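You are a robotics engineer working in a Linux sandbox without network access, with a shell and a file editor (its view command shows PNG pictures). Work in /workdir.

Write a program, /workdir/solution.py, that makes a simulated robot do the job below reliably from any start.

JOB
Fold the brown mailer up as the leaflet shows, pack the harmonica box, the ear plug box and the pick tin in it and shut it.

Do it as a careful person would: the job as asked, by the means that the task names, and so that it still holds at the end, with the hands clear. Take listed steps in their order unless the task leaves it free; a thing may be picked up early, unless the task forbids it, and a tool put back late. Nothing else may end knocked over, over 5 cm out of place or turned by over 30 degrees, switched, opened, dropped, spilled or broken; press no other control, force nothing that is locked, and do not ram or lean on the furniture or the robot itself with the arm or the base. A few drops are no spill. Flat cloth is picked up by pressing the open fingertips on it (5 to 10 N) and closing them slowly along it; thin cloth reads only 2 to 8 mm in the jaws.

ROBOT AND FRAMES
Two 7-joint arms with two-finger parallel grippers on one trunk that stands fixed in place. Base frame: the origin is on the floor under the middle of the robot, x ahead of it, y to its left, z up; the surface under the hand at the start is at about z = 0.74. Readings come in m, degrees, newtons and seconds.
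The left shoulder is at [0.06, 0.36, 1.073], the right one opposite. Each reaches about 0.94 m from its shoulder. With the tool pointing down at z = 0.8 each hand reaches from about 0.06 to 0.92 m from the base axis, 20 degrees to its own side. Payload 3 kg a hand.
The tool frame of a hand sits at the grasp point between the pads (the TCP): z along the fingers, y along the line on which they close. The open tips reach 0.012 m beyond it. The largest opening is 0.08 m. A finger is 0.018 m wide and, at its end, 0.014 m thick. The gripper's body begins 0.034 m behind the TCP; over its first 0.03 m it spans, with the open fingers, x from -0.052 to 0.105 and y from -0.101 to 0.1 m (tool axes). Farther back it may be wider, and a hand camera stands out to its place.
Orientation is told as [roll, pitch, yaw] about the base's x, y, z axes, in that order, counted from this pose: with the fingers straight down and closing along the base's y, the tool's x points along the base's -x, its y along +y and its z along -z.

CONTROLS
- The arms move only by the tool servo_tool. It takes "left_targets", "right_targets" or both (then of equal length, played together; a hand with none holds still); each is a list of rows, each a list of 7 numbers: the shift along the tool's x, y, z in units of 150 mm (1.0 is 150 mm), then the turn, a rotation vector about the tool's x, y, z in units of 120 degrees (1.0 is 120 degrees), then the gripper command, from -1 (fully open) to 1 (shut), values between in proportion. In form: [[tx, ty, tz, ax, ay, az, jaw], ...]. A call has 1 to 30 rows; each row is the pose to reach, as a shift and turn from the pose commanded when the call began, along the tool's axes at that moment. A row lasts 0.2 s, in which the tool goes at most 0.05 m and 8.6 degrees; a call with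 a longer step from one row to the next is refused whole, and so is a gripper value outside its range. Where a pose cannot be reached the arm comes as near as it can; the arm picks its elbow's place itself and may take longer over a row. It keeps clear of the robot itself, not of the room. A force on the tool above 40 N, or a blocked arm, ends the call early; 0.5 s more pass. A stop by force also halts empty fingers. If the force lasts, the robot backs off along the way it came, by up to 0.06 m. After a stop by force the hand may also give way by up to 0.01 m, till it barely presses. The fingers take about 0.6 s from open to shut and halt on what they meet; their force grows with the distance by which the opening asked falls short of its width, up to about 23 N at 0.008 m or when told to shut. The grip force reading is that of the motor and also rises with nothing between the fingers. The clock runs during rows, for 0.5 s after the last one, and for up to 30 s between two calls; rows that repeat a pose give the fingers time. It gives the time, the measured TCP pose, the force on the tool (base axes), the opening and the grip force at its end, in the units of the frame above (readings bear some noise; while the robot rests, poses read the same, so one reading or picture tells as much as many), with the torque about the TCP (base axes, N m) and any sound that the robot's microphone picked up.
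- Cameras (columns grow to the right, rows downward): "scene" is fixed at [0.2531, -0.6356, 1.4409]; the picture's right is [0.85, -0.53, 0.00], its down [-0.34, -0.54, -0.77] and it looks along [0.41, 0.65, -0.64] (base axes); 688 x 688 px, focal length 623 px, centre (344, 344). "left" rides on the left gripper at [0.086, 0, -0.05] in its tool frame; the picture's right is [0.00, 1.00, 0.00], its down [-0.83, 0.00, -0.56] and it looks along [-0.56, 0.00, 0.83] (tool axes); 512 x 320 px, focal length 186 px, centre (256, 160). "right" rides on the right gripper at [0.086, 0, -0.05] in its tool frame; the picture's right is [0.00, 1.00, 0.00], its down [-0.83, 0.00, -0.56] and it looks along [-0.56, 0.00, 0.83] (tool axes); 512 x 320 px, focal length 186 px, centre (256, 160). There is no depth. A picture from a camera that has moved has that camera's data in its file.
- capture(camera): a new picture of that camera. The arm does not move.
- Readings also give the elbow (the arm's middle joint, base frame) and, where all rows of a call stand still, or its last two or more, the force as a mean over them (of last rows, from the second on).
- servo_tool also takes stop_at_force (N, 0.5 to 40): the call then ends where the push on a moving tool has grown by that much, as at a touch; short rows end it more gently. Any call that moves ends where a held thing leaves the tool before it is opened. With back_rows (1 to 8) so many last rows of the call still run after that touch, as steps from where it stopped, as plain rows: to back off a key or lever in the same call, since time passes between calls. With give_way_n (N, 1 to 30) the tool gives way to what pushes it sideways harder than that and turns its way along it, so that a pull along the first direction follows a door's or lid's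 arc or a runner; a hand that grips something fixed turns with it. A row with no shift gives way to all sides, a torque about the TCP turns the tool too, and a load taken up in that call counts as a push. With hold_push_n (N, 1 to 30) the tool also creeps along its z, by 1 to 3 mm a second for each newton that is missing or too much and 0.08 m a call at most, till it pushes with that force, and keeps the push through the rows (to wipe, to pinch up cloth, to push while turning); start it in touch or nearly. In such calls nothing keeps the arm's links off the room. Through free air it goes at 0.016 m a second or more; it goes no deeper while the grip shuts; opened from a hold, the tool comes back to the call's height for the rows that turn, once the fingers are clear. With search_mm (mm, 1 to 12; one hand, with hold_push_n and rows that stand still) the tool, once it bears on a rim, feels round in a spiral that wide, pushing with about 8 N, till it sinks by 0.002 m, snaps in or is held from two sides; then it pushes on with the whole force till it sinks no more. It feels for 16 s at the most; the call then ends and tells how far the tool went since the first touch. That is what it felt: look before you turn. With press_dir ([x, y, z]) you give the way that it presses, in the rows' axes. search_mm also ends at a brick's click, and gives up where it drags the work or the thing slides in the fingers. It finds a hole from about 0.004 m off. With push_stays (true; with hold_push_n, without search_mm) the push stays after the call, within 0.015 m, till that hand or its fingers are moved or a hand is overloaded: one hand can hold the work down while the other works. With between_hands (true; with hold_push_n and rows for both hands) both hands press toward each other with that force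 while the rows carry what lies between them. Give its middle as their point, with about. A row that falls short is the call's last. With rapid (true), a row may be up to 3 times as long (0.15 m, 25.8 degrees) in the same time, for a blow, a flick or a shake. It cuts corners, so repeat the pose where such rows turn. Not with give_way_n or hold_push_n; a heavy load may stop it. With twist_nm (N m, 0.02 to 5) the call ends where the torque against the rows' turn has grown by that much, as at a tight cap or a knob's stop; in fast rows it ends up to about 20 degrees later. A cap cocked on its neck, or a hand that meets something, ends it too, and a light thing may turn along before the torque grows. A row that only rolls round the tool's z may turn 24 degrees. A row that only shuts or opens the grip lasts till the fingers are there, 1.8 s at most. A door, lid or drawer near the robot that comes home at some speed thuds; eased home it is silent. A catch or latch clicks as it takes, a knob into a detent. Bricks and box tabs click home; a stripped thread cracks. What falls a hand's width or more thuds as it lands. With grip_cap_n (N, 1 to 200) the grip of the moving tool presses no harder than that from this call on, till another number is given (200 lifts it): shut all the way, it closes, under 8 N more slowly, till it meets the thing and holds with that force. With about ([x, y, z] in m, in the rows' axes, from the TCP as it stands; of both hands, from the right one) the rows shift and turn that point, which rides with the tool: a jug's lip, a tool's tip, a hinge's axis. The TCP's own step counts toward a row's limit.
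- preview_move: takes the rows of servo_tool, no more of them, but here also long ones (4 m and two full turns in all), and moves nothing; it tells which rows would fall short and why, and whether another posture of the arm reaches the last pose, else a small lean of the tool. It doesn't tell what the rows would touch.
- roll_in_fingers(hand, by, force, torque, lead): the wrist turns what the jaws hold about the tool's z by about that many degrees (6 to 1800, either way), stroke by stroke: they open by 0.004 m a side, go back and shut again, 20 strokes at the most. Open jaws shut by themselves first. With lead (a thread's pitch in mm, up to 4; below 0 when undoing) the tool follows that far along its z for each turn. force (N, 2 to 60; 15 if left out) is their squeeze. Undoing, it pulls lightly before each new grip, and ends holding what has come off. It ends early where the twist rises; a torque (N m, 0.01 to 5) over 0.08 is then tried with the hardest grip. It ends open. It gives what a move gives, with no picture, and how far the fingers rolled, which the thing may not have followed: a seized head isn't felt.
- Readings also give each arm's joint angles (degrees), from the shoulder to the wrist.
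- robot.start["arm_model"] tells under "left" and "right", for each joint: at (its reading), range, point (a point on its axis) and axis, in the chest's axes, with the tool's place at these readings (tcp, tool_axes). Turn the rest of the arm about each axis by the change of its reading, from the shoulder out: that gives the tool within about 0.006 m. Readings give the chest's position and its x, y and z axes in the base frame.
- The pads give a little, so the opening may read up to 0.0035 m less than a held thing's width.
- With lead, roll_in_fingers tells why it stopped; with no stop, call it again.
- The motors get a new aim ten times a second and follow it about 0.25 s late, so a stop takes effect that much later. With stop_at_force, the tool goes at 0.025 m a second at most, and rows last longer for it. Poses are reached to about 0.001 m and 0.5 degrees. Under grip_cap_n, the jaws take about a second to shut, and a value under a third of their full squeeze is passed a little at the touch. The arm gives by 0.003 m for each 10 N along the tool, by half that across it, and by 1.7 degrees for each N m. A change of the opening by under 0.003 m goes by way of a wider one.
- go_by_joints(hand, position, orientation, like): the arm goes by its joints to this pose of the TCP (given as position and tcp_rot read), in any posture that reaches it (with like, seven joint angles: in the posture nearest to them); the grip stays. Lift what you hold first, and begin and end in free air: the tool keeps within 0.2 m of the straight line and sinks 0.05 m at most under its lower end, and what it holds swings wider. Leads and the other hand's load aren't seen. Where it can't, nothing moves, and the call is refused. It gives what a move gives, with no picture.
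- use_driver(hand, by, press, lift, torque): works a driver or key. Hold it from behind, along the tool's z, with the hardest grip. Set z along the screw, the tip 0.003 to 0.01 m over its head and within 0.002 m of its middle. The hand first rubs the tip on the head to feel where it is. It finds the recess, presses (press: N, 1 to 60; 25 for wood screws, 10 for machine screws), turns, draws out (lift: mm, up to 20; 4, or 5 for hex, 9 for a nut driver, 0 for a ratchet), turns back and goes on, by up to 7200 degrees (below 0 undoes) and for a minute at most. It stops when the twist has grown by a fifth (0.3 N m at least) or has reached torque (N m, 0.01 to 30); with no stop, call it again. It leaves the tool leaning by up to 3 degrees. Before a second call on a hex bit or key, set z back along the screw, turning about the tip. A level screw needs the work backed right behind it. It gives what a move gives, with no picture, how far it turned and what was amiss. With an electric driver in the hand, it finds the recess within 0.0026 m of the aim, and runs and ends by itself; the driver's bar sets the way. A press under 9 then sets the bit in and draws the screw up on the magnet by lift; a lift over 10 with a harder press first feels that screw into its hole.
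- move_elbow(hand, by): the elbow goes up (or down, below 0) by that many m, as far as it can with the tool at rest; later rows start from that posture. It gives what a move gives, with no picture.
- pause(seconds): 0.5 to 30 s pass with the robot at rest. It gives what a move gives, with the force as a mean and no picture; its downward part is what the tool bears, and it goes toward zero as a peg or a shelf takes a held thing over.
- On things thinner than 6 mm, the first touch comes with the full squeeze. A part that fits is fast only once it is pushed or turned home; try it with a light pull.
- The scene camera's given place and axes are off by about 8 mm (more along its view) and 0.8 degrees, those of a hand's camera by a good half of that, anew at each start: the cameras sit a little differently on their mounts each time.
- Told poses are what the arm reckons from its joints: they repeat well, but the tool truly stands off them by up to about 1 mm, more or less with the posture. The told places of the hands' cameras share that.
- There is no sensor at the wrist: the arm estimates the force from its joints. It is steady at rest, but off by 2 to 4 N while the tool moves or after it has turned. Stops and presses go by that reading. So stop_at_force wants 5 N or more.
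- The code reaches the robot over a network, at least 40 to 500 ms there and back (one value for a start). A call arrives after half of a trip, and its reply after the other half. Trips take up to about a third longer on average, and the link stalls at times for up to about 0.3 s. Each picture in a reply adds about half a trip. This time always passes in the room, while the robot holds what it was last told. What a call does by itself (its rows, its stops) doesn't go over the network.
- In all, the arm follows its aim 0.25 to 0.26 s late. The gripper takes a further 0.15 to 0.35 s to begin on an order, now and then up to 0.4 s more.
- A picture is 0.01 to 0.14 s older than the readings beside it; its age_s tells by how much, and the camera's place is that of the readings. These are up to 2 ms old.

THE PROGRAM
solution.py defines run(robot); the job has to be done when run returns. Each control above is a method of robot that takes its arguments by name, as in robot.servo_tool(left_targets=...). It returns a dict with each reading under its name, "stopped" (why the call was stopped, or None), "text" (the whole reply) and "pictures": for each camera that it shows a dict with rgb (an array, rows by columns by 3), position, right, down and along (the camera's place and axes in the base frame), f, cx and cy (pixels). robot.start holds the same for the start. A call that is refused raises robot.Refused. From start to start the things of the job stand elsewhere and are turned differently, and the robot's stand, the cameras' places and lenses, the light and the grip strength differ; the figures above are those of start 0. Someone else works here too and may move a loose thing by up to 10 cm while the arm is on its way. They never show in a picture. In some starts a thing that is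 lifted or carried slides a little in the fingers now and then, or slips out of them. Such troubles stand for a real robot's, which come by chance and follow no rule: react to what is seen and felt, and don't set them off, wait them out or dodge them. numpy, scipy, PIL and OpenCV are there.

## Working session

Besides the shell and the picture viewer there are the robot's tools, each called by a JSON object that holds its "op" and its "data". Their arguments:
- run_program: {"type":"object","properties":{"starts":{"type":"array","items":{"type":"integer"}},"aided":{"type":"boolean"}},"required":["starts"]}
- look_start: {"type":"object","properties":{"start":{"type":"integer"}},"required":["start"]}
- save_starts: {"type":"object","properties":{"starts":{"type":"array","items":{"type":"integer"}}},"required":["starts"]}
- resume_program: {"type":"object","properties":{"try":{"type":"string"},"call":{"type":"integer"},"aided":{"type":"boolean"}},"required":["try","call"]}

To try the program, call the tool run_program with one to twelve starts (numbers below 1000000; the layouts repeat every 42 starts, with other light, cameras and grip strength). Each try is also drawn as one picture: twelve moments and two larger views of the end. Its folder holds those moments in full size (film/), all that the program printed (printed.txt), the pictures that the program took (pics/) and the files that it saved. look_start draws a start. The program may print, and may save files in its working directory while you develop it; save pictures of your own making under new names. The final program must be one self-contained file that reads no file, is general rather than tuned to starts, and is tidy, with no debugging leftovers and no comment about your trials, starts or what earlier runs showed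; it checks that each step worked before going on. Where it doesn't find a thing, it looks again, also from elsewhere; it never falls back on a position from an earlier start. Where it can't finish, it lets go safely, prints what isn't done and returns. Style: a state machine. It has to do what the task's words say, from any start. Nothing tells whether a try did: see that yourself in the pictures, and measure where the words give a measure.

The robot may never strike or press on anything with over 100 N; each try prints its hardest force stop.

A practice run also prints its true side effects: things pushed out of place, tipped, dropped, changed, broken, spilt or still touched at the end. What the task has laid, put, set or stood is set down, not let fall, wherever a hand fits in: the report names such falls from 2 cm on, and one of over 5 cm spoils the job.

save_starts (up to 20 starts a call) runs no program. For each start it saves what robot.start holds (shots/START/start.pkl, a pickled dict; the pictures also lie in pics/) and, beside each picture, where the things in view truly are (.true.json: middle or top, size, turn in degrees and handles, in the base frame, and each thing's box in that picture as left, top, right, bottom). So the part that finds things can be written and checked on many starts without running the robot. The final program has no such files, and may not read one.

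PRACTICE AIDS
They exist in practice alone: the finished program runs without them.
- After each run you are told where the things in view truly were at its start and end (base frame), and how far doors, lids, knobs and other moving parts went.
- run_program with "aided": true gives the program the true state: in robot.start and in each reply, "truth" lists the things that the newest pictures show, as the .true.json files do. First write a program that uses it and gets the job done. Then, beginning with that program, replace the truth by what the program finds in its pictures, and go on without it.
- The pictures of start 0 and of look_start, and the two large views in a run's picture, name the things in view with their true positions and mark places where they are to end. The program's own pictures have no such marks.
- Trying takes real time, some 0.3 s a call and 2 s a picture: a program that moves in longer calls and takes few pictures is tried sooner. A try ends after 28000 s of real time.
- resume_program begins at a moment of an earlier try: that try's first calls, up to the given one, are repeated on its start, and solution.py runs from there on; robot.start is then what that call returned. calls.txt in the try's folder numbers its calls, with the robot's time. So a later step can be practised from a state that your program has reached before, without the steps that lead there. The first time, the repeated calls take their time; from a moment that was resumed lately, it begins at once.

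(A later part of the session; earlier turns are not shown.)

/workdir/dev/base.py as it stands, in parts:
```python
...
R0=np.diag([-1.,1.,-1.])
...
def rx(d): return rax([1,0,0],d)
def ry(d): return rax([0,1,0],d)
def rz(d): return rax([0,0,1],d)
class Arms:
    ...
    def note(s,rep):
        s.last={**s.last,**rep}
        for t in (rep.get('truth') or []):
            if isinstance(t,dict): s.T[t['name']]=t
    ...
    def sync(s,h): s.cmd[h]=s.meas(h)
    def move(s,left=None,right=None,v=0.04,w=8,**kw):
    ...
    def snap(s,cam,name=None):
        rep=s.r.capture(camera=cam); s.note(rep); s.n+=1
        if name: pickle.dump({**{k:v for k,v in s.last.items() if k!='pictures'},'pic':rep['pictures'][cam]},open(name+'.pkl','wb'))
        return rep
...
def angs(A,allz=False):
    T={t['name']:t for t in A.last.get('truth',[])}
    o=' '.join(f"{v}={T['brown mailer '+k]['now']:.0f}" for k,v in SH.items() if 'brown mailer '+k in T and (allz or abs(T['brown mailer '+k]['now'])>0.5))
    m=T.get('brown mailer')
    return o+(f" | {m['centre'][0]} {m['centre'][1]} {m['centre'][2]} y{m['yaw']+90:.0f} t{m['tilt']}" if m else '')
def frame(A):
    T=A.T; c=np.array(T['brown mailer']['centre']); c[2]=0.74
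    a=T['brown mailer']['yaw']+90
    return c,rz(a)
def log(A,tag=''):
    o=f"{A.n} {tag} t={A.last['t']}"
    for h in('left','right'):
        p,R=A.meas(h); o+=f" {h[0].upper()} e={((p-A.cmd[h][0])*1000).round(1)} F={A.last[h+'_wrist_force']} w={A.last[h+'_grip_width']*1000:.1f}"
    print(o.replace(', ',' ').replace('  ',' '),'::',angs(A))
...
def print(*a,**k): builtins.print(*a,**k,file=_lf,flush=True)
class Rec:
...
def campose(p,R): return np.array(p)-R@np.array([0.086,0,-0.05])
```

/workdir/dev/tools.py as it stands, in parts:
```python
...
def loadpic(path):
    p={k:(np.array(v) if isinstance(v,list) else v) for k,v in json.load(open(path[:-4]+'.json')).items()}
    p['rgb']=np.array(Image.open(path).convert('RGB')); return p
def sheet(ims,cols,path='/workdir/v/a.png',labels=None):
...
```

```bash
cd /workdir; cat $(ls -d runs/* | tail -1)/log.txt | sed 's/ L e=[^F]*/ /; s/w=[0-9.]* //g' | cut -c1-200
```

```text
4 pressed t=7.4 F=[-4.3 -4.4 20.5] R e=[-0.1 0.2 0.6] F=[-1.7 0.1 1.6] :: LT=1 | 0.611 0.136 0.741 y0 t0
6 t=12.7 F=[-4.1 -4.8 19.5] R e=[-0.1 -0. -0.1] F=[2.5 -3.0 0.8] :: LT=1 | 0.611 0.136 0.741 y0 t0
7 x=-137 t=13.5 F=[-4.0 -4.8 19.7] R e=[-1.3 -0.5 -0.3] F=[-0.2 -2.2 3.5] :: LT=1 | 0.611 0.136 0.741 y0 t0
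8 x=-135 t=14.3 F=[-4.1 -4.9 20.1] R e=[-1.3 -0.2 -0.3] F=[-1.7 -4.4 3.7] :: LT=1 | 0.611 0.136 0.741 y0 t0
9 x=-134 t=15.1 F=[-4.0 -4.8 19.8] R e=[-0.7 -0.3 -0.2] F=[-1.0 -1.7 2.7] :: LT=1 | 0.611 0.136 0.741 y0 t0
10 x=-133 t=15.8 F=[-3.8 -4.9 19.8] R e=[-1.4 -0.4 -0.2] F=[-0.9 -0.6 3.1] :: LT=1 | 0.611 0.136 0.741 y0 t0
11 a=3 t=16.6 F=[-3.3 -5.1 19.9] R e=[-0.4 -0.7 -1.5] F=[0.1 -2.7 0.7] :: FW=2 LT=1 | 0.612 0.136 0.742 y0 t0
12 a=6 t=17.4 F=[-2.7 -5.4 19.2] R e=[-0.8 -0.5 -0.7] F=[-0.3 -3.8 -0.5] :: FW=4 LFE=1 LBE=1 LO=1 LT=1 LW=1 | 0.612 0.136 0.743 y0 t1
13 a=10 t=18.4 F=[-2.7 -5.2 19.6] R e=[-1. -0.2 -1.7] F=[0.0 -3.6 -0.8] :: FW=5 LFE=2 LBE=2 LO=2 LT=1 LW=2 | 0.612 0.136 0.745 y0 t3
14 a=20 t=19.8 F=[-1.6 -6.2 19.6] R e=[-1.6 0.2 -1.6] F=[-2.4 -1.0 -1.7] :: FW=9 LFE=4 LBE=5 LO=6 LT=1 LW=4 | 0.613 0.136 0.75 y0 t6
15 a=30 t=21.2 F=[0.9 -7.2 18.6] R e=[-2.8 0.1 -2.1] F=[-2.8 -1.8 -1.4] :: FW=13 BW=1 LFE=7 LBE=8 LO=9 LT=1 LW=5 | 0.616 0.136 0.755 y1 t9
16 x=-110 t=22.2 F=[5.9 -2.7 17.0] R e=[-1.6 -2.9 -1.4] F=[-5.5 -8.7 0.4] :: FW=11 BW=1 LFE=6 LBE=7 LO=7 LT=1 LW=4 | 0.628 0.141 0.753 y5 t7
17 away t=23.3 F=[4.9 -3.0 17.9] R e=[-0. -0.1 -1.3] F=[1.5 -1.5 1.5] :: LFE=1 LBE=1 LT=1 LW=1 | 0.628 0.14 0.742 y5 t0
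     5s LFE=1 LBE=1 LT=1 LW=1 | 0.628 0.14 0.742 y5 t0
18 x=-90 t=30.4 F=[3.8 -1.8 18.2] R e=[-0.4 -0.1 -0.9] F=[1.3 -2.1 -0.2] :: LFE=1 LBE=1 LT=1 LW=1 | 0.628 0.14 0.742 y5 t0
19 away t=31.6 F=[4.6 -2.8 17.1] R e=[ 0.3 -1. -0.9] F=[2.5 -2.0 -0.1] :: LFE=1 LBE=1 LT=1 LW=1 | 0.628 0.14 0.742 y5 t0
     5s LFE=1 LBE=1 LT=1 LW=1 | 0.628 0.14 0.742 y5 t0
20 x=-63 t=39.4 F=[3.0 -2.5 18.4] R e=[-0.9 -0. -1.1] F=[1.6 -2.1 0.7] :: LFE=1 LBE=1 LT=1 LW=1 | 0.627 0.14 0.742 y5 t0
21 away t=41.2 F=[3.4 -3.1 17.7] R e=[ 0.2 -0.8 -0.9] F=[2.5 -2.3 0.7] :: LFE=1 LBE=1 LT=1 LW=1 | 0.627 0.14 0.742 y5 t0
     5s LFE=1 LBE=1 LT=1 LW=1 | 0.627 0.14 0.742 y5 t0
22 x=-45 t=49.4 F=[2.7 -2.6 18.2] R e=[-0.7 -0.3 -1.1] F=[1.8 -1.9 0.6] :: LFE=1 LBE=1 LT=1 LW=1 | 0.627 0.14 0.742 y5 t0
23 away t=51.2 F=[3.0 -3.0 17.3] R e=[-0.2 -1. -1.3] F=[3.0 -1.2 -0.1] :: LFE=1 LBE=1 LT=1 LW=1 | 0.627 0.14 0.742 y5 t0
     5s LFE=1 LBE=1 LT=1 LW=1 | 0.627 0.14 0.742 y5 t0
24 x=-30 t=59.5 F=[2.2 -2.9 18.5] R e=[-0.7 -0.4 -1.3] F=[1.5 -2.4 1.0] :: LFE=1 LBE=1 LT=1 | 0.627 0.14 0.742 y5 t0
25 away t=61.5 F=[2.6 -2.9 18.2] R e=[-0. -0.5 -1. ] F=[1.5 -1.6 0.6] :: LFE=1 LBE=1 LT=1 LW=1 | 0.627 0.14 0.742 y5 t0
     5s LFE=1 LBE=1 LT=1 LW=1 | 0.627 0.14 0.742 y5 t0
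26 x=-10 t=70.3 F=[1.8 -2.9 18.1] R e=[-0.8 -0.5 -1.5] F=[1.4 -1.1 0.7] :: LFE=1 LBE=1 LT=1 | 0.627 0.14 0.742 y5 t0
27 away t=72.5 F=[1.4 -3.2 18.6] R e=[-0. -1.2 -0.7] F=[2.0 -3.5 0.6] :: LFE=1 LBE=1 LT=1 LW=1 | 0.627 0.14 0.742 y5 t0
     5s LFE=1 LBE=1 LT=1 LW=1 | 0.627 0.14 0.742 y5 t0
28 x=0 t=81.4 F=[1.2 -3.2 18.8] R e=[-0.6 -0.3 -1.2] F=[1.1 -2.8 0.5] :: LFE=1 LBE=1 LT=1 | 0.627 0.14 0.741 y5 t0
29 away t=83.8 F=[1.8 -3.8 18.5] R e=[ 0.4 -0.8 -1.1] F=[2.4 -1.4 1.2] :: LFE=1 LBE=1 LT=1 LW=1 | 0.627 0.14 0.741 y5 t0
     5s LFE=1 LBE=1 LT=1 LW=1 | 0.627 0.14 0.741 y5 t0
30 x=0 t=93.0 F=[0.8 -3.5 19.1] R e=[-0.5 -0. -1.1] F=[2.2 -2.3 0.0] :: LFE=1 LBE=1 LT=1 | 0.627 0.14 0.741 y5 t0
31 away t=95.3 F=[0.7 -3.0 19.2] R e=[-0.4 -0.1 -0.8] F=[1.8 -3.2 0.5] :: LFE=1 LBE=1 LT=1 LW=1 | 0.627 0.14 0.741 y5 t0
     5s LFE=1 LBE=1 LT=1 LW=1 | 0.627 0.14 0.741 y5 t0
```

```bash
cd /workdir; cat > dev/e2.py <<'E'
def run(robot):
    A=Arms(Rec(robot))
    c,M=frame(A)
    W=lambda x,y,z: c+M@np.array([x,y,z])/1000
    Rd=ry(30)@R0
    A.move(right=[([0.4,-0.35,1.05],R0,1)],left=[(campose(c+[-0.06,0.03,0.2],Rd),Rd)])
    A.snap('left')
    RL=M@rx(-35)@rz(-90)@R0
    A.move(left=[(W(0,78,100),RL,-0.3),(W(0,78,22),RL,-0.3)]); A.sync('left')
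    A.move(left=[(W(0,78,12),RL,-0.3)]); log(A,'pressed')
    RR=M@rx(12)@rz(90)@R0
    y=-55
    A.move(right=[(W(-145,y,100),RR,1),(W(-145,y,20),RR,1)]); A.sync('right')
    A.move(right=[(W(-145,y,14.2),RR,1)]); log(A)
    A.move(right=[(W(-133,y,14.2),RR,1)],v=0.004)
    def P(a,r=73): return W(-49-11-r*np.cos(np.radians(a)),y,14.2+r*np.sin(np.radians(a)))
    for a in (10,20,30,40,50,60):
        A.move(right=[(P(a-5),RR,1),(P(a),RR,1)],v=0.004); log(A,f'a={a}')
    for x,z in((-63,70),):
        A.move(right=[(W(x,y,z),RR,1)],v=0.01); log(A,f'x={x}')
        A.snap('scene')
        A.move(right=[(W(-135,y,50),RR,1)],v=0.02); log(A,'away')
        for i in range(3):
            A.note(A.r.pause(seconds=10)); print('     10s',angs(A))
    A.snap('scene')
E
cat dev/base.py dev/e2.py > solution.py
```

```text
(no output)
```

{"op": "run_program", "data": {"starts": [7], "aided": true}}

```text
start 7: the program ran to its end; ended at 57 s after 20 calls; force stops 0; side effects: mailer is still touched; picture: runs/007_start7/film.png
truly, at the start (base frame, m): brown mailer middle [0.61, 0.136, 0.741], turned -91.0 degrees; harmonica box middle [0.559, -0.185, 0.751], turned -11.0 degrees; brown mailer inside top [0.614, 0.136, 0.743], turned -91.0 degrees; ear plug box middle [0.47, -0.102, 0.749], turned 80.0 degrees; pick tin middle [0.672, -0.17, 0.748], turned -82.0 degrees; brown mailer left front ear middle [0.527, 0.243, 0.741], turned to -0.0 degrees (shut 90.0, open 0.0); folded blue baby shirt middle [0.595, -0.345, 0.77], turned -89.0 degrees; brown mailer left outer wall middle [0.612, 0.261, 0.741], turned to -0.0 degrees (shut 90.0, open 0.0); brown mailer front wall middle [0.525, 0.137, 0.741], turned to -0.0 degrees (shut 90.0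, open 0.0); brown mailer left wall top middle [0.612, 0.301, 0.741], turned to 0.0 degrees (shut 90.0, open 0.0); folded grey baby shirt middle [0.603, -0.342, 0.75], turned -91.0 degrees; mailer leaflet middle [0.825, -0.285, 0.873], turned -89.0 degrees; brown mailer left inner wall middle [0.612, 0.34, 0.741], turned to 0.0 degrees (shut 90.0, open 0.0); brown mailer left back ear middle [0.695, 0.242, 0.741], turned to 0.0 degrees (shut 90.0, open 0.0); brown mailer back wall middle [0.696, 0.135, 0.741], turned to -0.0 degrees (shut 90.0, open 0.0); brown mailer right inner wall middle [0.609, -0.068, 0.741], turned to 0.0 degrees (shut 90.0, open 0.0)
truly, at the end (base frame, m): brown mailer middle [0.612, 0.136, 0.741], turned -90.0 degrees; brown mailer inside top [0.616, 0.136, 0.743], turned -90.0 degrees; ear plug box middle [0.47, -0.102, 0.749], turned 80.0 degrees; brown mailer left outer wall middle [0.612, 0.261, 0.742], turned to 0.1 degrees (shut 90.0, open 0.0); brown mailer left wall top middle [0.613, 0.301, 0.742], turned to -0.0 degrees (shut 90.0, open 0.0); brown mailer front wall middle [0.526, 0.137, 0.742], turned to 0.0 degrees (shut 90.0, open 0.0); brown mailer left back ear middle [0.696, 0.242, 0.742], turned to 0.7 degrees (shut 90.0, open 0.0); brown mailer right front ear middle [0.527, 0.03, 0.742], turned to 0.0 degrees (shut 90.0, open 0.0); brown mailer left front ear middle [0.528, 0.243, 0.742], turned to 0.1 degrees (shut 90.0, open 0.0); brown mailer back wall middle [0.697, 0.135, 0.742], turned to 0.0 degrees (shut 90.0, open 0.0); brown mailer left inner wall middle [0.613, 0.34, 0.742], turned to -0.0 degrees (shut 90.0, open 0.0); brown mailer right outer wall middle [0.611, 0.011, 0.742], turned to 0.1 degrees (shut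 90.0, open 0.0); brown mailer left lid wing middle [0.78, 0.238, 0.742], turned to 0.6 degrees (shut 90.0, open 0.0); brown mailer right wall top middle [0.61, -0.029, 0.742], turned to -0.1 degrees (shut 90.0, open 0.0); brown mailer lid middle [0.781, 0.135, 0.742], turned to -0.0 degrees (shut 90.0, open 0.0); brown mailer right back ear middle [0.695, 0.029, 0.742], turned to -0.0 degrees (shut 90.0, open 0.0)
truly, parts that move: brown mailer left front ear turns from 90 (shut) to 0 (open) degrees: -0 at the start, -0 to 0.1 on the way, 0.1 at the end; brown mailer left outer wall turns from 90 (shut) to 0 (open) degrees: -0 at the start, -0 to 0.1 on the way, 0.1 at the end; brown mailer front wall turns from 90 (shut) to 0 (open) degrees: -0 at the start, -0 to -0 on the way, 0 at the end; brown mailer left wall top turns from 90 (shut) to 0 (open) degrees: 0 at the start, 0 to 0 on the way, -0 at the end; brown mailer left inner wall turns from 90 (shut) to 0 (open) degrees: 0 at the start, 0 to 0 on the way, -0 at the end; brown mailer left back ear turns from 90 (shut) to 0 (open) degrees: 0 at the start, 0 to 0.8 on the way, 0.7 at the end; brown mailer back wall turns from 90 (shut) to 0 (open) degrees: -0 at the start, -0 to -0 on the way, 0 at the end; brown mailer right inner wall turns from 90 (shut) to 0 (open) degrees: 0 at the start, 0 to 0 on the way, 0 at the end
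```

```bash
cd /workdir; cat $(ls -d runs/* | tail -1)/log.txt | sed 's/ L e=[^F]*/ /; s/w=[0-9.]* //g' | cut -c1-200;  python3 - <<'E'
import sys; sys.path.insert(0,'dev')
from tools import *
f=sorted(glob.glob(sorted(glob.glob('runs/*'))[-1]+'/pics/*.png'))[-2:]
sheet([loadpic(x)['rgb'][150:600,:550] for x in f],2)
E
```

```text
4 pressed t=7.2 F=[-4.5 -3.7 20.0] R e=[0. 0.1 0.5] F=[-0.7 0.5 1.0] ::  | 0.61 0.136 0.741 y-1 t0
6 t=12.4 F=[-4.6 -4.0 20.8] R e=[-0.3 0.4 0.5] F=[1.3 -2.0 -1.2] ::  | 0.611 0.136 0.741 y-1 t0
8 a=10 t=15.7 F=[-3.2 -4.8 20.4] R e=[-0.6 0.8 -0.1] F=[2.7 -1.3 1.0] :: LBE=1 LW=1 | 0.612 0.136 0.741 y0 t0
9 a=20 t=17.1 F=[-3.0 -4.9 20.8] R e=[-0.3 0.9 -0.2] F=[1.2 -2.1 -0.1] :: LBE=1 LW=1 | 0.612 0.136 0.741 y0 t0
10 a=30 t=18.5 F=[-2.4 -4.6 20.3] R e=[-0.7 1.6 0.1] F=[2.2 -2.1 -0.3] :: LBE=1 LW=1 | 0.612 0.136 0.741 y0 t0
11 a=40 t=19.9 F=[-2.5 -4.6 20.3] R e=[-0.5 0.6 -0.4] F=[2.0 -1.2 -0.2] :: LBE=1 LW=1 | 0.612 0.136 0.741 y0 t0
12 a=50 t=21.3 F=[-0.7 -5.7 20.2] R e=[-0.4 1.6 0.2] F=[1.1 -2.6 0.9] :: LBE=1 LW=1 | 0.612 0.136 0.741 y0 t0
13 a=60 t=22.7 F=[-0.9 -5.4 20.6] R e=[-0.6 0.9 -0.7] F=[1.6 -1.3 -0.4] :: LBE=1 LW=1 | 0.612 0.136 0.741 y0 t0
14 x=-63 t=24.1 F=[-0.9 -5.4 20.2] R e=[-0.4 1.5 -0.6] F=[1.5 -1.5 -1.0] :: LBE=1 LW=1 | 0.612 0.136 0.741 y0 t0
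16 away t=25.6 F=[-0.3 -5.5 19.5] R e=[-0.9 0.8 0.1] F=[1.8 -3.3 0.6] :: LBE=1 LW=1 | 0.612 0.136 0.741 y0 t0
     10s LBE=1 LW=1 | 0.612 0.136 0.741 y0 t0
     10s LBE=1 LW=1 | 0.612 0.136 0.741 y0 t0
     10s LBE=1 LW=1 | 0.612 0.136 0.741 y0 t0
```

View /workdir/v/a.png

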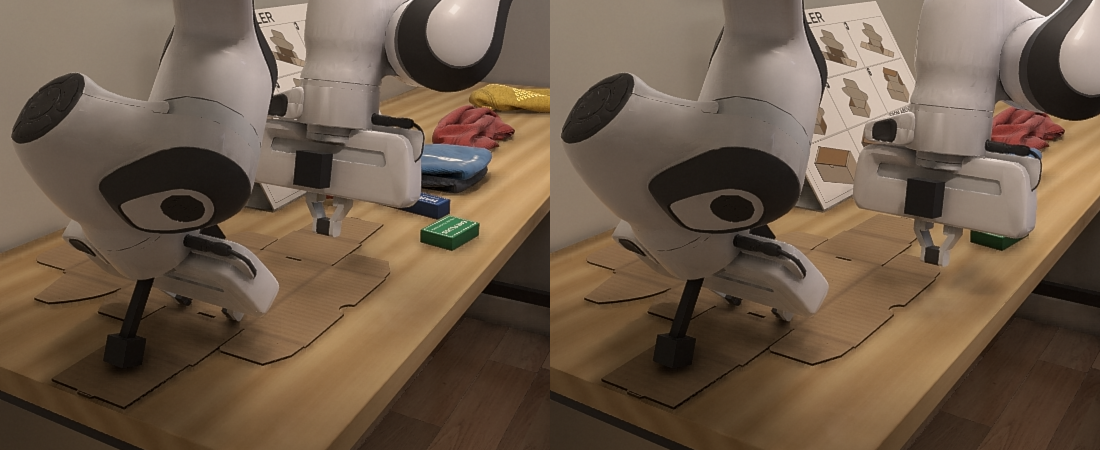

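```bash
cd /workdir; cat > dev/e2.py <<'E'
def run(robot):
    A=Arms(Rec(robot))
    c,M=frame(A)
    W=lambda x,y,z: c+M@np.array([x,y,z])/1000
    Rd=ry(30)@R0
    A.move(right=[([0.4,-0.35,1.05],R0,1)],left=[(campose(c+[-0.06,0.03,0.2],Rd),Rd)])
    A.snap('left')
    RL=M@rx(-24)@rz(-90)@R0
    A.move(left=[(W(0,74,100),RL,-0.3),(W(0,74,22),RL,-0.3)]); A.sync('left')
    A.move(left=[(W(0,74,11),RL,-0.3)]); log(A,'pressed')
    RR=M@rx(4)@rz(90)@R0
    y=-55
    A.move(right=[(W(-145,y,100),RR,1),(W(-145,y,20),RR,1)]); A.sync('right')
    A.move(right=[(W(-145,y,12.5),RR,1)]); log(A)
    A.move(right=[(W(-133,y,12.5),RR,1)],v=0.004); log(A)
    def P(a,r=73): return W(-49-11-r*np.cos(np.radians(a)),y,12.5+r*np.sin(np.radians(a)))
    for a in (10,20,30,40,50,60):
        A.move(right=[(P(a-5),RR,1),(P(a),RR,1)],v=0.004); log(A,f'a={a}')
    for x,z in((-63,70),):
        A.move(right=[(W(x,y,z),RR,1)],v=0.01); log(A,f'x={x}')
        A.move(right=[(W(-135,y,50),RR,1)],v=0.02); log(A,'away')
        for i in range(3):
            A.note(A.r.pause(seconds=10)); print('     10s',angs(A))
    A.snap('scene')
E
cat dev/base.py dev/e2.py > solution.py
cat > dev/last.sh <<'E'
cd /workdir; cat $(ls -d runs/* | tail -1)/log.txt | sed 's/ L e=[^F]*/ /; s/w=[0-9.]* //g' | cut -c1-220
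E
chmod +x dev/last.sh
```

```text
(no output)
```

{"op": "run_program", "data": {"starts": [7], "aided": true}}

```text
start 7: the program ran to its end; ended at 58 s after 19 calls; force stops 1, the hardest at 40 N; side effects: mailer is still touched; picture: runs/008_start7/film.png
truly, at the start (base frame, m): brown mailer middle [0.61, 0.136, 0.741], turned -91.0 degrees; harmonica box middle [0.559, -0.185, 0.751], turned -11.0 degrees; brown mailer inside top [0.614, 0.136, 0.743], turned -91.0 degrees; ear plug box middle [0.47, -0.102, 0.749], turned 80.0 degrees; pick tin middle [0.672, -0.17, 0.748], turned -82.0 degrees; brown mailer left front ear middle [0.527, 0.243, 0.741], turned to -0.0 degrees (shut 90.0, open 0.0); folded blue baby shirt middle [0.595, -0.345, 0.77], turned -89.0 degrees; brown mailer left outer wall middle [0.612, 0.261, 0.741], turned to -0.0 degrees (shut 90.0, open 0.0); brown mailer front wall middle [0.525, 0.137, 0.741], turned to -0.0 degrees (shut 90.0, open 0.0); brown mailer left wall top middle [0.612, 0.301, 0.741], turned to 0.0 degrees (shut 90.0, open 0.0); folded grey baby shirt middle [0.603, -0.342, 0.75], turned -91.0 degrees; mailer leaflet middle [0.825, -0.285, 0.873], turned -89.0 degrees; brown mailer left inner wall middle [0.612, 0.34, 0.741], turned to 0.0 degrees (shut 90.0, open 0.0); brown mailer left back ear middle [0.695, 0.242, 0.741], turned to 0.0 degrees (shut 90.0, open 0.0); brown mailer back wall middle [0.696, 0.135, 0.741], turned to -0.0 degrees (shut 90.0, open 0.0); brown mailer right inner wall middle [0.609, -0.068, 0.741], turned to 0.0 degrees (shut 90.0, open 0.0)
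truly, at the end (base frame, m): brown mailer middle [0.614, 0.136, 0.741], turned -90.0 degrees; brown mailer inside top [0.618, 0.136, 0.743], turned -90.0 degrees; ear plug box middle [0.47, -0.102, 0.749], turned 80.0 degrees; brown mailer left outer wall middle [0.614, 0.261, 0.742], turned to 0.0 degrees (shut 90.0, open 0.0); brown mailer front wall middle [0.529, 0.136, 0.742], turned to 0.6 degrees (shut 90.0, open 0.0); brown mailer left front ear middle [0.53, 0.243, 0.742], turned to 0.0 degrees (shut 90.0, open 0.0); brown mailer right front ear middle [0.53, 0.03, 0.742], turned to -0.0 degrees (shut 90.0, open 0.0); brown mailer left wall top middle [0.614, 0.301, 0.742], turned to -0.0 degrees (shut 90.0, open 0.0); brown mailer left back ear middle [0.698, 0.243, 0.742], turned to 0.0 degrees (shut 90.0, open 0.0); brown mailer back wall middle [0.699, 0.136, 0.741], turned to -0.0 degrees (shut 90.0, open 0.0); brown mailer left inner wall middle [0.614, 0.34, 0.742], turned to -0.0 degrees (shut 90.0, open 0.0); brown mailer right outer wall middle [0.614, 0.011, 0.741], turned to -0.0 degrees (shut 90.0, open 0.0); brown mailer left lid wing middle [0.782, 0.24, 0.742], turned to 0.0 degrees (shut 90.0, open 0.0); brown mailer right wall top middle [0.614, -0.028, 0.741], turned to 0.0 degrees (shut 90.0, open 0.0); brown mailer lid middle [0.783, 0.136, 0.741], turned to -0.0 degrees (shut 90.0, open 0.0); brown mailer right back ear middle [0.698, 0.03, 0.742], turned to -0.0 degrees (shut 90.0, open 0.0)
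truly, parts that move: brown mailer left front ear turns from 90 (shut) to 0 (open) degrees: -0 at the start, -0 to -0 on the way, 0 at the end; brown mailer left outer wall turns from 90 (shut) to 0 (open) degrees: -0 at the start, -0 to 0.1 on the way, 0 at the end; brown mailer front wall turns from 90 (shut) to 0 (open) degrees: -0 at the start, -0 to 0.6 on the way, 0.6 at the end; brown mailer left wall top turns from 90 (shut) to 0 (open) degrees: 0 at the start, 0 to 0 on the way, -0 at the end; brown mailer left inner wall turns from 90 (shut) to 0 (open) degrees: 0 at the start, 0 to 0 on the way, -0 at the end; brown mailer left back ear turns from 90 (shut) to 0 (open) degrees: 0 at the start, 0 to 0.1 on the way, 0 at the end; brown mailer back wall turns from 90 (shut) to 0 (open) degrees: -0 at the start, -0 to -0 on the way, -0 at the end; brown mailer right inner wall turns from 90 (shut) to 0 (open) degrees: 0 at the start, 0 to 0 on the way, 0 at the end
```

```bash
/workdir/dev/last.sh
```

```text
4 pressed t=7.0 F=[-4.9 -1.6 20.0] R e=[-0.2 0.1 0.7] F=[-0.1 0.1 0.2] ::  | 0.611 0.136 0.741 y0 t0
NOTE 6 ['stops so far: 1, the hardest at 40 N', 'stopped in row 1 (right hand): the force on the tool passed its limit at 40 N (the readings are from after the stop); the commanded pose is now the measured one']
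STOP 6 stopped in row 1 (right hand): the force on the tool passed its limit at 40 N (the readings are from after the stop); the commanded pose is now the measured one
6 t=12.4 F=[-1.4 -3.2 4.0] R e=[0. 0. 0.] F=[1.6 -2.3 -0.4] ::  | 0.611 0.136 0.741 y0 t0
NOTE 7 ['stops so far: 1, the hardest at 40 N']
7 t=13.7 F=[-0.9 -2.8 3.7] R e=[-0.1 0.1 0.7] F=[0.7 -3.3 2.7] ::  | 0.613 0.136 0.741 y0 t0
NOTE 8 ['stops so far: 1, the hardest at 40 N']
8 a=10 t=15.1 F=[-1.0 -3.1 4.0] R e=[ 0.7 0.2 -0.4] F=[1.1 -1.4 -0.5] :: FW=1 | 0.614 0.136 0.741 y0 t0
NOTE 9 ['stops so far: 1, the hardest at 40 N']
9 a=20 t=16.6 F=[-1.2 -3.2 4.4] R e=[ 0.8 0. -0.5] F=[1.4 -2.3 0.0] :: FW=1 | 0.614 0.136 0.741 y0 t0
NOTE 10 ['stops so far: 1, the hardest at 40 N']
10 a=30 t=18.0 F=[-0.9 -3.2 4.5] R e=[ 0.8 -0.1 0.2] F=[1.4 -2.0 -0.1] :: FW=1 | 0.614 0.136 0.741 y0 t0
NOTE 11 ['stops so far: 1, the hardest at 40 N']
11 a=40 t=19.4 F=[-0.7 -3.2 4.5] R e=[ 0.6 -0.1 -0. ] F=[1.2 -2.1 0.8] :: FW=1 | 0.614 0.136 0.741 y0 t0
NOTE 12 ['stops so far: 1, the hardest at 40 N']
12 a=50 t=20.8 F=[-0.9 -3.1 4.5] R e=[ 1.3 -0.2 0.3] F=[0.5 -2.9 -0.9] :: FW=1 | 0.614 0.136 0.741 y0 t0
NOTE 13 ['stops so far: 1, the hardest at 40 N']
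13 a=60 t=22.2 F=[-0.6 -2.9 4.5] R e=[ 0.8 -0.3 -0. ] F=[1.6 -1.6 -0.2] :: FW=1 | 0.614 0.136 0.741 y0 t0
NOTE 14 ['stops so far: 1, the hardest at 40 N']
14 x=-63 t=24.3 F=[-0.8 -3.2 4.5] R e=[ 0.6 0.1 -0.2] F=[0.6 -2.5 -0.8] :: FW=1 | 0.614 0.136 0.741 y0 t0
NOTE 15 ['stops so far: 1, the hardest at 40 N']
15 away t=25.7 F=[-0.2 -3.2 3.9] R e=[0. 0.5 0.4] F=[1.9 -2.5 0.5] :: FW=1 | 0.614 0.136 0.741 y0 t0
     10s FW=1 | 0.614 0.136 0.741 y0 t0
     10s FW=1 | 0.614 0.136 0.741 y0 t0
     10s FW=1 | 0.614 0.136 0.741 y0 t0
```

```bash
cd /workdir; cat >> dev/tools.py <<'E'
def recs(run):
    out=[]
    with open(run+'/rec.pkl','rb') as f:
        while True:
            try: out.append(pickle.load(f))
            except EOFError: return out
def lastrun(k=-1): return sorted(glob.glob('/workdir/runs/*'),key=lambda s:int(s.split('/')[-1].split('_')[0]))[k]
E
python3 - <<'E'
import sys; sys.path.insert(0,'dev')
from tools import *
from scipy.spatial.transform import Rotation as Rot
from scipy.optimize import least_squares
R0=np.diag([-1.,1.,-1.])
def rot_of(rpy): return Rot.from_euler('xyz',rpy,degrees=True).as_matrix()@R0
for run in ['runs/005_start7','runs/006_start7','runs/007_start7']:
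  r=recs(run)
  for h in ('right',):
    def res(x,hyp):
        p=np.array(r[0][2][h+'_position'])+x[:3]; R=Rot.from_rotvec(x[3:]).as_matrix()@rot_of(r[0][2][h+'_tcp_rot']); o=[]; Rm=R
        for n,k,rep in r[1:]:
            if h+'_targets' in k:
                row=np.array(k[h+'_targets'][-1]); 
                if hyp==0: p=p+R@row[:3]*.15; R=R@Rot.from_rotvec(np.radians(row[3:6]*120)).as_matrix()
                else: p=p+Rm@row[:3]*.15; R=Rot.from_rotvec(Rm@np.radians(row[3:6]*120)).as_matrix()@R
                Rm=rot_of(rep[h+'_tcp_rot'])
                o.append(np.r_[(rep[h+'_position']-p)*1000,np.degrees(Rot.from_matrix(Rm@R.T).as_rotvec())*5])
        return np.array(o)
    for hyp in (0,1):
        s=least_squares(lambda x:res(x,hyp).ravel(),np.zeros(6))
        print(run,hyp,(s.x[:3]*1000).round(2),np.degrees(s.x[3:]).round(3),res(s.x,hyp).std(0).round(2),np.sqrt((res(0*s.x,hyp)**2).mean(0)).round(2))
E
```

```text
runs/005_start7 0 [-0.45 -0.22  0.52] [-0.097 -0.005 -0.077] [0.32 0.39 0.34 0.2  0.24 0.39] [0.26 0.66 0.35 0.56 0.25 0.6 ]
runs/005_start7 1 [ 1.61 -0.03  1.38] [-0.212 -0.095 -0.089] [0.4  0.4  0.42 0.16 0.27 0.39] [1.52 0.45 1.51 0.55 1.07 0.59]
runs/006_start7 0 [-0.56  0.17  0.94] [-0.17  -0.13   0.057] [0.69 0.6  0.53 0.39 0.62 0.42] [0.73 0.98 0.58 0.97 0.93 0.5 ]
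runs/006_start7 1 [1.32 0.4  0.02] [-0.356 -0.025  0.075] [0.79 0.6  1.   0.41 0.6  0.42] [1.67 0.6  1.17 0.44 1.91 0.45]
runs/007_start7 0 [-0.51 -0.12  0.12] [-0.053 -0.148  0.087] [0.31 0.44 0.42 0.29 0.36 0.52] [0.42 0.71 0.61 0.32 0.89 0.64]
runs/007_start7 1 [0.91 0.62 0.72] [-0.382 -0.175  0.11 ] [0.4  0.43 0.4  0.27 0.38 0.51] [1.24 0.45 0.94 0.95 2.   0.57]
```

```bash
cd /workdir; cat > dev/base.py <<'E'
import numpy as np, pickle
from scipy.spatial.transform import Rotation as Rot
np.set_printoptions(precision=4,suppress=True,linewidth=200)
R0=np.diag([-1.,1.,-1.])
HANDS=('left','right')
def rot_of(rpy): return Rot.from_euler('xyz',rpy,degrees=True).as_matrix()@R0
def rpy_of(R): return Rot.from_matrix(R@R0.T).as_euler('xyz',degrees=True)
def rvec(R): return Rot.from_matrix(R).as_rotvec()
def rmat(v): return Rot.from_rotvec(v).as_matrix()
def rx(d): return rmat([np.radians(d),0,0])
def ry(d): return rmat([0,np.radians(d),0])
def rz(d): return rmat([0,0,np.radians(d)])
def sind(a): return np.sin(np.radians(a))
def cosd(a): return np.cos(np.radians(a))
class Way:
    """A waypoint: TCP (mm, base frame), tool axes, jaw gap (mm), mm per row."""
    def __init__(s,p=None,R=None,gap=None,v=40.,w=8.,rows=1):
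        s.p=None if p is None else np.array(p,float); s.R=R; s.gap=gap; s.v=v; s.w=w; s.rows=rows
class Arms:
    def __init__(s,robot):
        s.r=robot; s.last=dict(robot.start); s.p={}; s.R={}; s.gap={}; s.cov={}; s.T={}; s.n=0
        for h in HANDS:
            s.sync(h); s.gap[h]=float(np.clip(s.last[h+'_grip_width']*1000,0,80))
        s.note(robot.start)
    def note(s,rep):
        s.last.update(rep)
        for t in (rep.get('truth') or []): s.T[t['name']]=t
    def meas(s,h): return np.array(s.last[h+'_position'])*1000,rot_of(s.last[h+'_tcp_rot'])
    def force(s,h): return np.array(s.last[h+'_wrist_force'])
    NOISE=np.diag([.55**2]*3+[np.radians(.15)**2]*3)
    def sync(s,h): s.p[h],s.R[h]=s.meas(h); s.cov[h]=2*s.NOISE
    def track(s,h,p,R,free):
        F=np.eye(6); F[:3,3:]=np.cross(np.eye(3),s.p[h]-p)
        s.cov[h]=F@s.cov[h]@F.T+s.NOISE*0.003; s.p[h],s.R[h]=p,R
        pm,Rm=s.meas(h); e=np.r_[pm-p,rvec(Rm@R.T)]
        if free and np.linalg.norm(s.force(h))<7:
            K=s.cov[h]@np.linalg.inv(s.cov[h]+s.NOISE); d=K@e
            s.p[h]=p+d[:3]; s.R[h]=rmat(d[3:])@R; s.cov[h]=(np.eye(6)-K)@s.cov[h]
    def rows(s,P):
        rows={h:[] for h in P}; cur={h:(s.p[h],s.R[h],s.gap[h]) for h in P}
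        for i in range(max(len(x) for x in P.values())):
            nxt={}; k=1
            for h,x in P.items():
                w=x[i] if i<len(x) and x[i] is not None else Way()
                nxt[h]=tuple(c if n is None else n for c,n in zip(cur[h],(w.p,w.R,w.gap)))
                k=max(k,w.rows,int(np.ceil(max(np.linalg.norm(nxt[h][0]-cur[h][0])/w.v,np.degrees(np.linalg.norm(rvec(cur[h][1].T@nxt[h][1])))/w.w)-1e-6)))
            for h in P:
                (p0,Ra,g0),(p1,Rb,g1)=cur[h],nxt[h]; rv=rvec(Ra.T@Rb)
                rows[h]+=[(p0+(p1-p0)*j/k,Ra@rmat(rv*j/k),g1) for j in range(1,k+1)]
            cur=nxt
        return rows
    def move(s,left=None,right=None,free=False,**kw):
        P={h:x for h,x in zip(HANDS,(left,right)) if x}
        rows=s.rows(P); N=len(next(iter(rows.values())))
        for a in range(0,N,30):
            args={h+'_targets':[[*map(float,s.R[h].T@(p-s.p[h])/150),*map(float,np.degrees(rvec(s.R[h].T@R))/120),float(1-g/40)] for p,R,g in rows[h][a:a+30]] for h in P}
            rep=s.r.servo_tool(**args,**kw); s.note(rep); s.n+=1
            for h in P:
                p,R,s.gap[h]=rows[h][min(a+29,N-1)]; s.track(h,p,R,free)
            extra=[l for l in rep['text'].split('\n') if not l.startswith(('t:','left_','right_','chest','left joints','right joints','stops so far'))]
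            if extra: print('NOTE',s.n,extra)
            if rep['stopped'] or 'commanded pose' in rep['text']:
                for h in P: s.sync(h)
                break
        return rep
    def go(s,h,*ways,**kw): return s.move(**{h:list(ways)},**kw)
    def snap(s,cam,name=None):
        rep=s.r.capture(camera=cam); s.note(rep); s.n+=1
        return rep['pictures'][cam]
    def pause(s,t): s.note(s.r.pause(seconds=t)); s.n+=1
SH={'front wall':'FW','back wall':'BW','lid':'LID','tuck flap':'TF','left front ear':'LFE','left back ear':'LBE','right front ear':'RFE','right back ear':'RBE','left outer wall':'LO','left wall top':'LT','left inner wall':'LI','right outer wall':'RO','right wall top':'RT','right inner wall':'RI','left lid wing':'LW','right lid wing':'RW'}
def angs(A,allz=False):
    T={t['name']:t for t in A.last.get('truth',[])}
    o=' '.join(f"{v}={T['brown mailer '+k]['now']:.0f}" for k,v in SH.items() if 'brown mailer '+k in T and (allz or abs(T['brown mailer '+k]['now'])>1.5))
    m=T.get('brown mailer')
    return o+(f" | {m['centre'][0]*1000:.0f} {m['centre'][1]*1000:.0f} {m['centre'][2]*1000:.0f} y{m['yaw']+90:.0f} t{m['tilt']}" if m else '')
def frame(A):
    c=np.array(A.T['brown mailer']['centre'])*1000; c[2]=740
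    return c,rz(A.T['brown mailer']['yaw']+90)
def f1(v): return ' '.join(f'{x:.1f}' for x in v)
def f0(v): return ' '.join(f'{x:.0f}' for x in v)
def log(A,tag='',hands='lr'):
    o=f"{A.n} {tag} t={A.last['t']:.0f}"
    for h in HANDS:
        if h[0] in hands: o+=f" {h[0].upper()} e[{f1(A.meas(h)[0]-A.p[h])}] F[{f0(A.force(h))}] w{A.last[h+'_grip_width']*1000:.0f}"
    print(o,'::',angs(A))
import builtins
_lf=open('log.txt','w')
def print(*a,**k): builtins.print(*a,**k,file=_lf,flush=True)
class Rec:
    def __init__(s,r): s._r=r; s.start=r.start; s.Refused=r.Refused; s._f=open('rec.pkl','wb'); s._w('start',{},r.start)
    def _w(s,n,k,rep): pickle.dump((n,k,{a:b for a,b in rep.items() if a!='pictures'}),s._f); s._f.flush()
    def __getattr__(s,n):
        def f(**k):
            rep=getattr(s._r,n)(**k); s._w(n,k,rep); return rep
        return f
def campose(p,R): return np.array(p)-R@np.array([86,0,-50.])
E
cat > dev/e2.py <<'E'
def run(robot):
    A=Arms(Rec(robot))
    c,M=frame(A)
    W=lambda x,y,z: c+M@np.array([x,y,z])
    Rd=ry(30)@R0
    A.move(right=[Way([450,-250,1050],R0,0)],left=[Way(campose(c+[-60,30,200],Rd),Rd)],free=True)
    A.snap('left')
    RL=M@rx(-24)@rz(-90)@R0
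    A.go('left',Way(W(0,74,100),RL,52),Way(W(0,74,24)),free=True)
    A.go('left',Way(W(0,74,11),v=1.5)); log(A,'pressed')
    RR=M@rx(4)@rz(90)@R0
    y=-55
    A.go('right',Way(W(-145,y,100),RR),Way(W(-145,y,22),v=20),free=True)
    A.go('right',Way(W(-145,y,16),v=3),Way(W(-145,y,12.3),v=1)); log(A)
    A.go('right',Way(W(-133,y,12.3),v=2)); log(A)
    def P(a,r=73): return Way(W(-49-11-r*cosd(a),y,12.3+r*sind(a)),v=4)
    for a in (10,20,30,40,50,60):
        A.go('right',P(a-5),P(a)); log(A,f'a={a}')
    A.go('right',Way(W(-63,y,70),v=8)); log(A,'90')
    A.go('right',Way(W(-135,y,50),v=20)); log(A,'away')
    for i in range(3):
        A.pause(10); print('     10s',angs(A))
E
cat dev/base.py dev/e2.py > solution.py
cat > dev/last.sh <<'E'
cd /workdir; cat $(ls -dv runs/* | tail -1)/log.txt | cut -c1-260
E
```

```text
(no output)
```

{"op": "run_program", "data": {"starts": [7], "aided": true}}

```text
start 7: the program ran to its end; ended at 60 s after 18 calls; force stops 0; side effects: mailer is still touched; picture: runs/009_start7/film.png
truly, at the start (base frame, m): brown mailer middle [0.61, 0.136, 0.741], turned -91.0 degrees; harmonica box middle [0.559, -0.185, 0.751], turned -11.0 degrees; brown mailer inside top [0.614, 0.136, 0.743], turned -91.0 degrees; ear plug box middle [0.47, -0.102, 0.749], turned 80.0 degrees; pick tin middle [0.672, -0.17, 0.748], turned -82.0 degrees; brown mailer left front ear middle [0.527, 0.243, 0.741], turned to -0.0 degrees (shut 90.0, open 0.0); folded blue baby shirt middle [0.595, -0.345, 0.77], turned -89.0 degrees; brown mailer left outer wall middle [0.612, 0.261, 0.741], turned to -0.0 degrees (shut 90.0, open 0.0); brown mailer front wall middle [0.525, 0.137, 0.741], turned to -0.0 degrees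 (shut 90.0, open 0.0); brown mailer left wall top middle [0.612, 0.301, 0.741], turned to 0.0 degrees (shut 90.0, open 0.0); folded grey baby shirt middle [0.603, -0.342, 0.75], turned -91.0 degrees; mailer leaflet middle [0.825, -0.285, 0.873], turned -89.0 degrees; brown mailer left inner wall middle [0.612, 0.34, 0.741], turned to 0.0 degrees (shut 90.0, open 0.0); brown mailer left back ear middle [0.695, 0.242, 0.741], turned to 0.0 degrees (shut 90.0, open 0.0); brown mailer back wall middle [0.696, 0.135, 0.741], turned to -0.0 degrees (shut 90.0, open 0.0); brown mailer right inner wall middle [0.609, -0.068, 0.741], turned to 0.0 degrees (shut 90.0, open 0.0)
truly, at the end (base frame, m): brown mailer middle [0.615, 0.137, 0.741], turned -88.0 degrees; brown mailer inside top [0.619, 0.137, 0.743], turned -88.0 degrees; ear plug box middle [0.47, -0.102, 0.749], turned 80.0 degrees; brown mailer left outer wall middle [0.612, 0.262, 0.742], turned to 0.6 degrees (shut 90.0, open 0.0); brown mailer front wall middle [0.53, 0.135, 0.746], turned to 6.7 degrees (shut 90.0, open 0.0); brown mailer left front ear middle [0.529, 0.241, 0.746], turned to 1.3 degrees (shut 90.0, open 0.0); brown mailer left back ear middle [0.696, 0.246, 0.742], turned to 1.0 degrees (shut 90.0, open 0.0); brown mailer left wall top middle [0.611, 0.302, 0.742], turned to 0.0 degrees (shut 90.0, open 0.0); brown mailer right front ear middle [0.534, 0.028, 0.746], turned to -0.0 degrees (shut 90.0, open 0.0); brown mailer back wall middle [0.701, 0.139, 0.742], turned to 0.2 degrees (shut 90.0, open 0.0); brown mailer left inner wall middle [0.61, 0.341, 0.743], turned to 0.0 degrees (shut 90.0, open 0.0); brown mailer right outer wall middle [0.619, 0.012, 0.742], turned to 0.4 degrees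 (shut 90.0, open 0.0); brown mailer left lid wing middle [0.781, 0.245, 0.742], turned to 1.2 degrees (shut 90.0, open 0.0); brown mailer lid middle [0.785, 0.141, 0.742], turned to -0.2 degrees (shut 90.0, open 0.0); brown mailer right wall top middle [0.62, -0.028, 0.742], turned to -0.5 degrees (shut 90.0, open 0.0); brown mailer right back ear middle [0.702, 0.033, 0.742], turned to -0.0 degrees (shut 90.0, open 0.0)
truly, parts that move: brown mailer left front ear turns from 90 (shut) to 0 (open) degrees: -0 at the start, -0 to 3.1 on the way, 1.3 at the end; brown mailer left outer wall turns from 90 (shut) to 0 (open) degrees: -0 at the start, -0 to 4.9 on the way, 0.6 at the end; brown mailer front wall turns from 90 (shut) to 0 (open) degrees: -0 at the start, -0 to 16.9 on the way, 6.7 at the end; brown mailer left wall top turns from 90 (shut) to 0 (open) degrees: 0 at the start, 0 to 0 on the way, 0 at the end; brown mailer left inner wall turns from 90 (shut) to 0 (open) degrees: 0 at the start, 0 to 0 on the way, 0 at the end; brown mailer left back ear turns from 90 (shut) to 0 (open) degrees: 0 at the start, 0 to 4.5 on the way, 1 at the end; brown mailer back wall turns from 90 (shut) to 0 (open) degrees: -0 at the start, -0 to 0.3 on the way, 0.2 at the end; brown mailer right inner wall turns from 90 (shut) to 0 (open) degrees: 0 at the start, 0 to 0 on the way, 0 at the end
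```

```bash
/workdir/dev/last.sh
```

```text
4 pressed t=8 L e[0.0 0.3 6.2] F[-6 -5 20] w52 R e[0.1 -0.3 -0.2] F[-1 0 0] w0 ::  | 610 136 741 y-1 t0
6  t=14 L e[0.2 0.3 6.2] F[-5 -6 19] w52 R e[-0.4 -0.0 0.6] F[2 -3 2] w0 ::  | 611 136 741 y-1 t0
7  t=15 L e[0.4 0.3 6.2] F[-4 -6 19] w52 R e[-1.4 -0.3 0.9] F[-4 -2 6] w0 ::  | 611 136 741 y-1 t0
8 a=10 t=17 L e[0.8 0.5 6.4] F[-2 -6 19] w52 R e[-0.5 -0.5 -0.9] F[-1 -2 -1] w0 :: FW=7 | 612 136 742 y0 t0
9 a=20 t=18 L e[1.5 0.7 6.9] F[-1 -6 20] w52 R e[-1.3 0.3 -0.6] F[-2 -4 -2] w0 :: FW=12 LFE=2 LBE=3 LO=3 LW=2 | 613 136 746 y0 t3
10 a=30 t=20 L e[2.3 0.7 7.2] F[2 -7 20] w52 R e[-1.5 -0.1 -0.9] F[-4 -4 -2] w0 :: FW=17 LFE=3 LBE=4 LO=5 LW=4 | 615 137 749 y1 t5
11 a=40 t=22 L e[2.3 0.8 6.4] F[2 -6 19] w52 R e[0.3 -0.1 -1.2] F[3 -2 -0] w0 :: FW=7 | 616 137 741 y2 t0
12 a=50 t=23 L e[2.3 0.8 6.4] F[2 -6 19] w52 R e[0.1 -0.1 -1.0] F[3 -2 0] w0 :: FW=7 | 616 137 741 y2 t0
13 a=60 t=25 L e[2.3 0.8 6.4] F[1 -6 19] w52 R e[0.3 -0.2 0.4] F[1 -2 0] w0 :: FW=7 | 616 137 741 y2 t0
14 90 t=27 L e[2.2 0.8 6.4] F[1 -6 19] w52 R e[-0.2 -0.4 -0.1] F[1 -3 -0] w0 :: FW=7 | 616 137 741 y2 t0
15 away t=28 L e[2.2 0.8 6.4] F[2 -6 18] w52 R e[0.6 -0.3 0.5] F[1 -3 0] w0 :: FW=7 | 616 137 741 y2 t0
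     10s FW=7 | 615 137 741 y2 t0
     10s FW=7 | 615 137 741 y2 t0
     10s FW=7 | 615 137 741 y2 t0
```

```bash
cd /workdir; cat > dev/e2.py <<'E'
def run(robot):
    A=Arms(Rec(robot))
    c,M=frame(A)
    W=lambda x,y,z: c+M@np.array([x,y,z])
    ang=lambda n: A.T['brown mailer '+n]['now']
    Rd=ry(30)@R0
    A.move(right=[Way([450,-250,1050],R0,0)],left=[Way(campose(W(-50,0,200),Rd),Rd)],free=True)
    A.snap('left'); print(angs(A,True))
    RL=M@ry(22)@rz(-180)@R0
    A.go('left',Way(W(30,0,100),RL,70),Way(W(30,0,24)),free=True)
    A.go('left',Way(W(30,0,10),v=1.5)); log(A,'pressed')
    RR=M@R0
    y=-35
    A.go('right',Way(W(-150,y,100),M@rz(-90)@R0),Way(W(-145,y,22),v=20),free=True)
    A.go('right',Way(W(-145,y,16),v=3),Way(W(-145,y,12.3),v=1))
    A.go('right',Way(W(-133,y,12.3),v=2)); log(A)
    def P(a,r=73,z=12.3,o=11): return Way(W(-49-o-r*cosd(a),y,z+r*sind(a)),v=4)
    for a in (10,20,28):
        A.go('right',P(a-5),P(a)); log(A,f'a={a}')
    A.go('right',Way(W(-142,y,40),v=4),Way(W(-142,y,15),v=4)); log(A,'rel')
    a0=ang('front wall'); z=15-73*sind(a0)
    A.go('right',P(a0,z=z))
    for a in (20,30,40,50):
        A.go('right',P(a-5,z=z),P(a,z=z)); log(A,f'a={a}')
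    A.go('right',Way(W(-142,y,50),v=10),Way(W(-142,y,20),v=10)); log(A,'rel')
    RT=M@ry(-20)@rz(-90)@R0
    def Q(a,r=50): # finger corner on outer face
        return Way(W(-49-r*cosd(a),y,1.5+r*sind(a))-RT@np.array([0,11,12]),RT,v=8)
    for a in (70,90,110,125,140):
        a0=ang('front wall')
        A.go('right',*[Q(b,62) for b in np.linspace(max(a0-12,8),a,8)]); log(A,f'to {a}')
        A.go('right',*[Q(b,62) for b in np.linspace(a,max(a-70,10),8)]); log(A,'rel')
    for i in range(3):
        A.pause(20); print('     20s',angs(A))
    A.snap('scene')
E
cat dev/base.py dev/e2.py > solution.py
```

```text
(no output)
```

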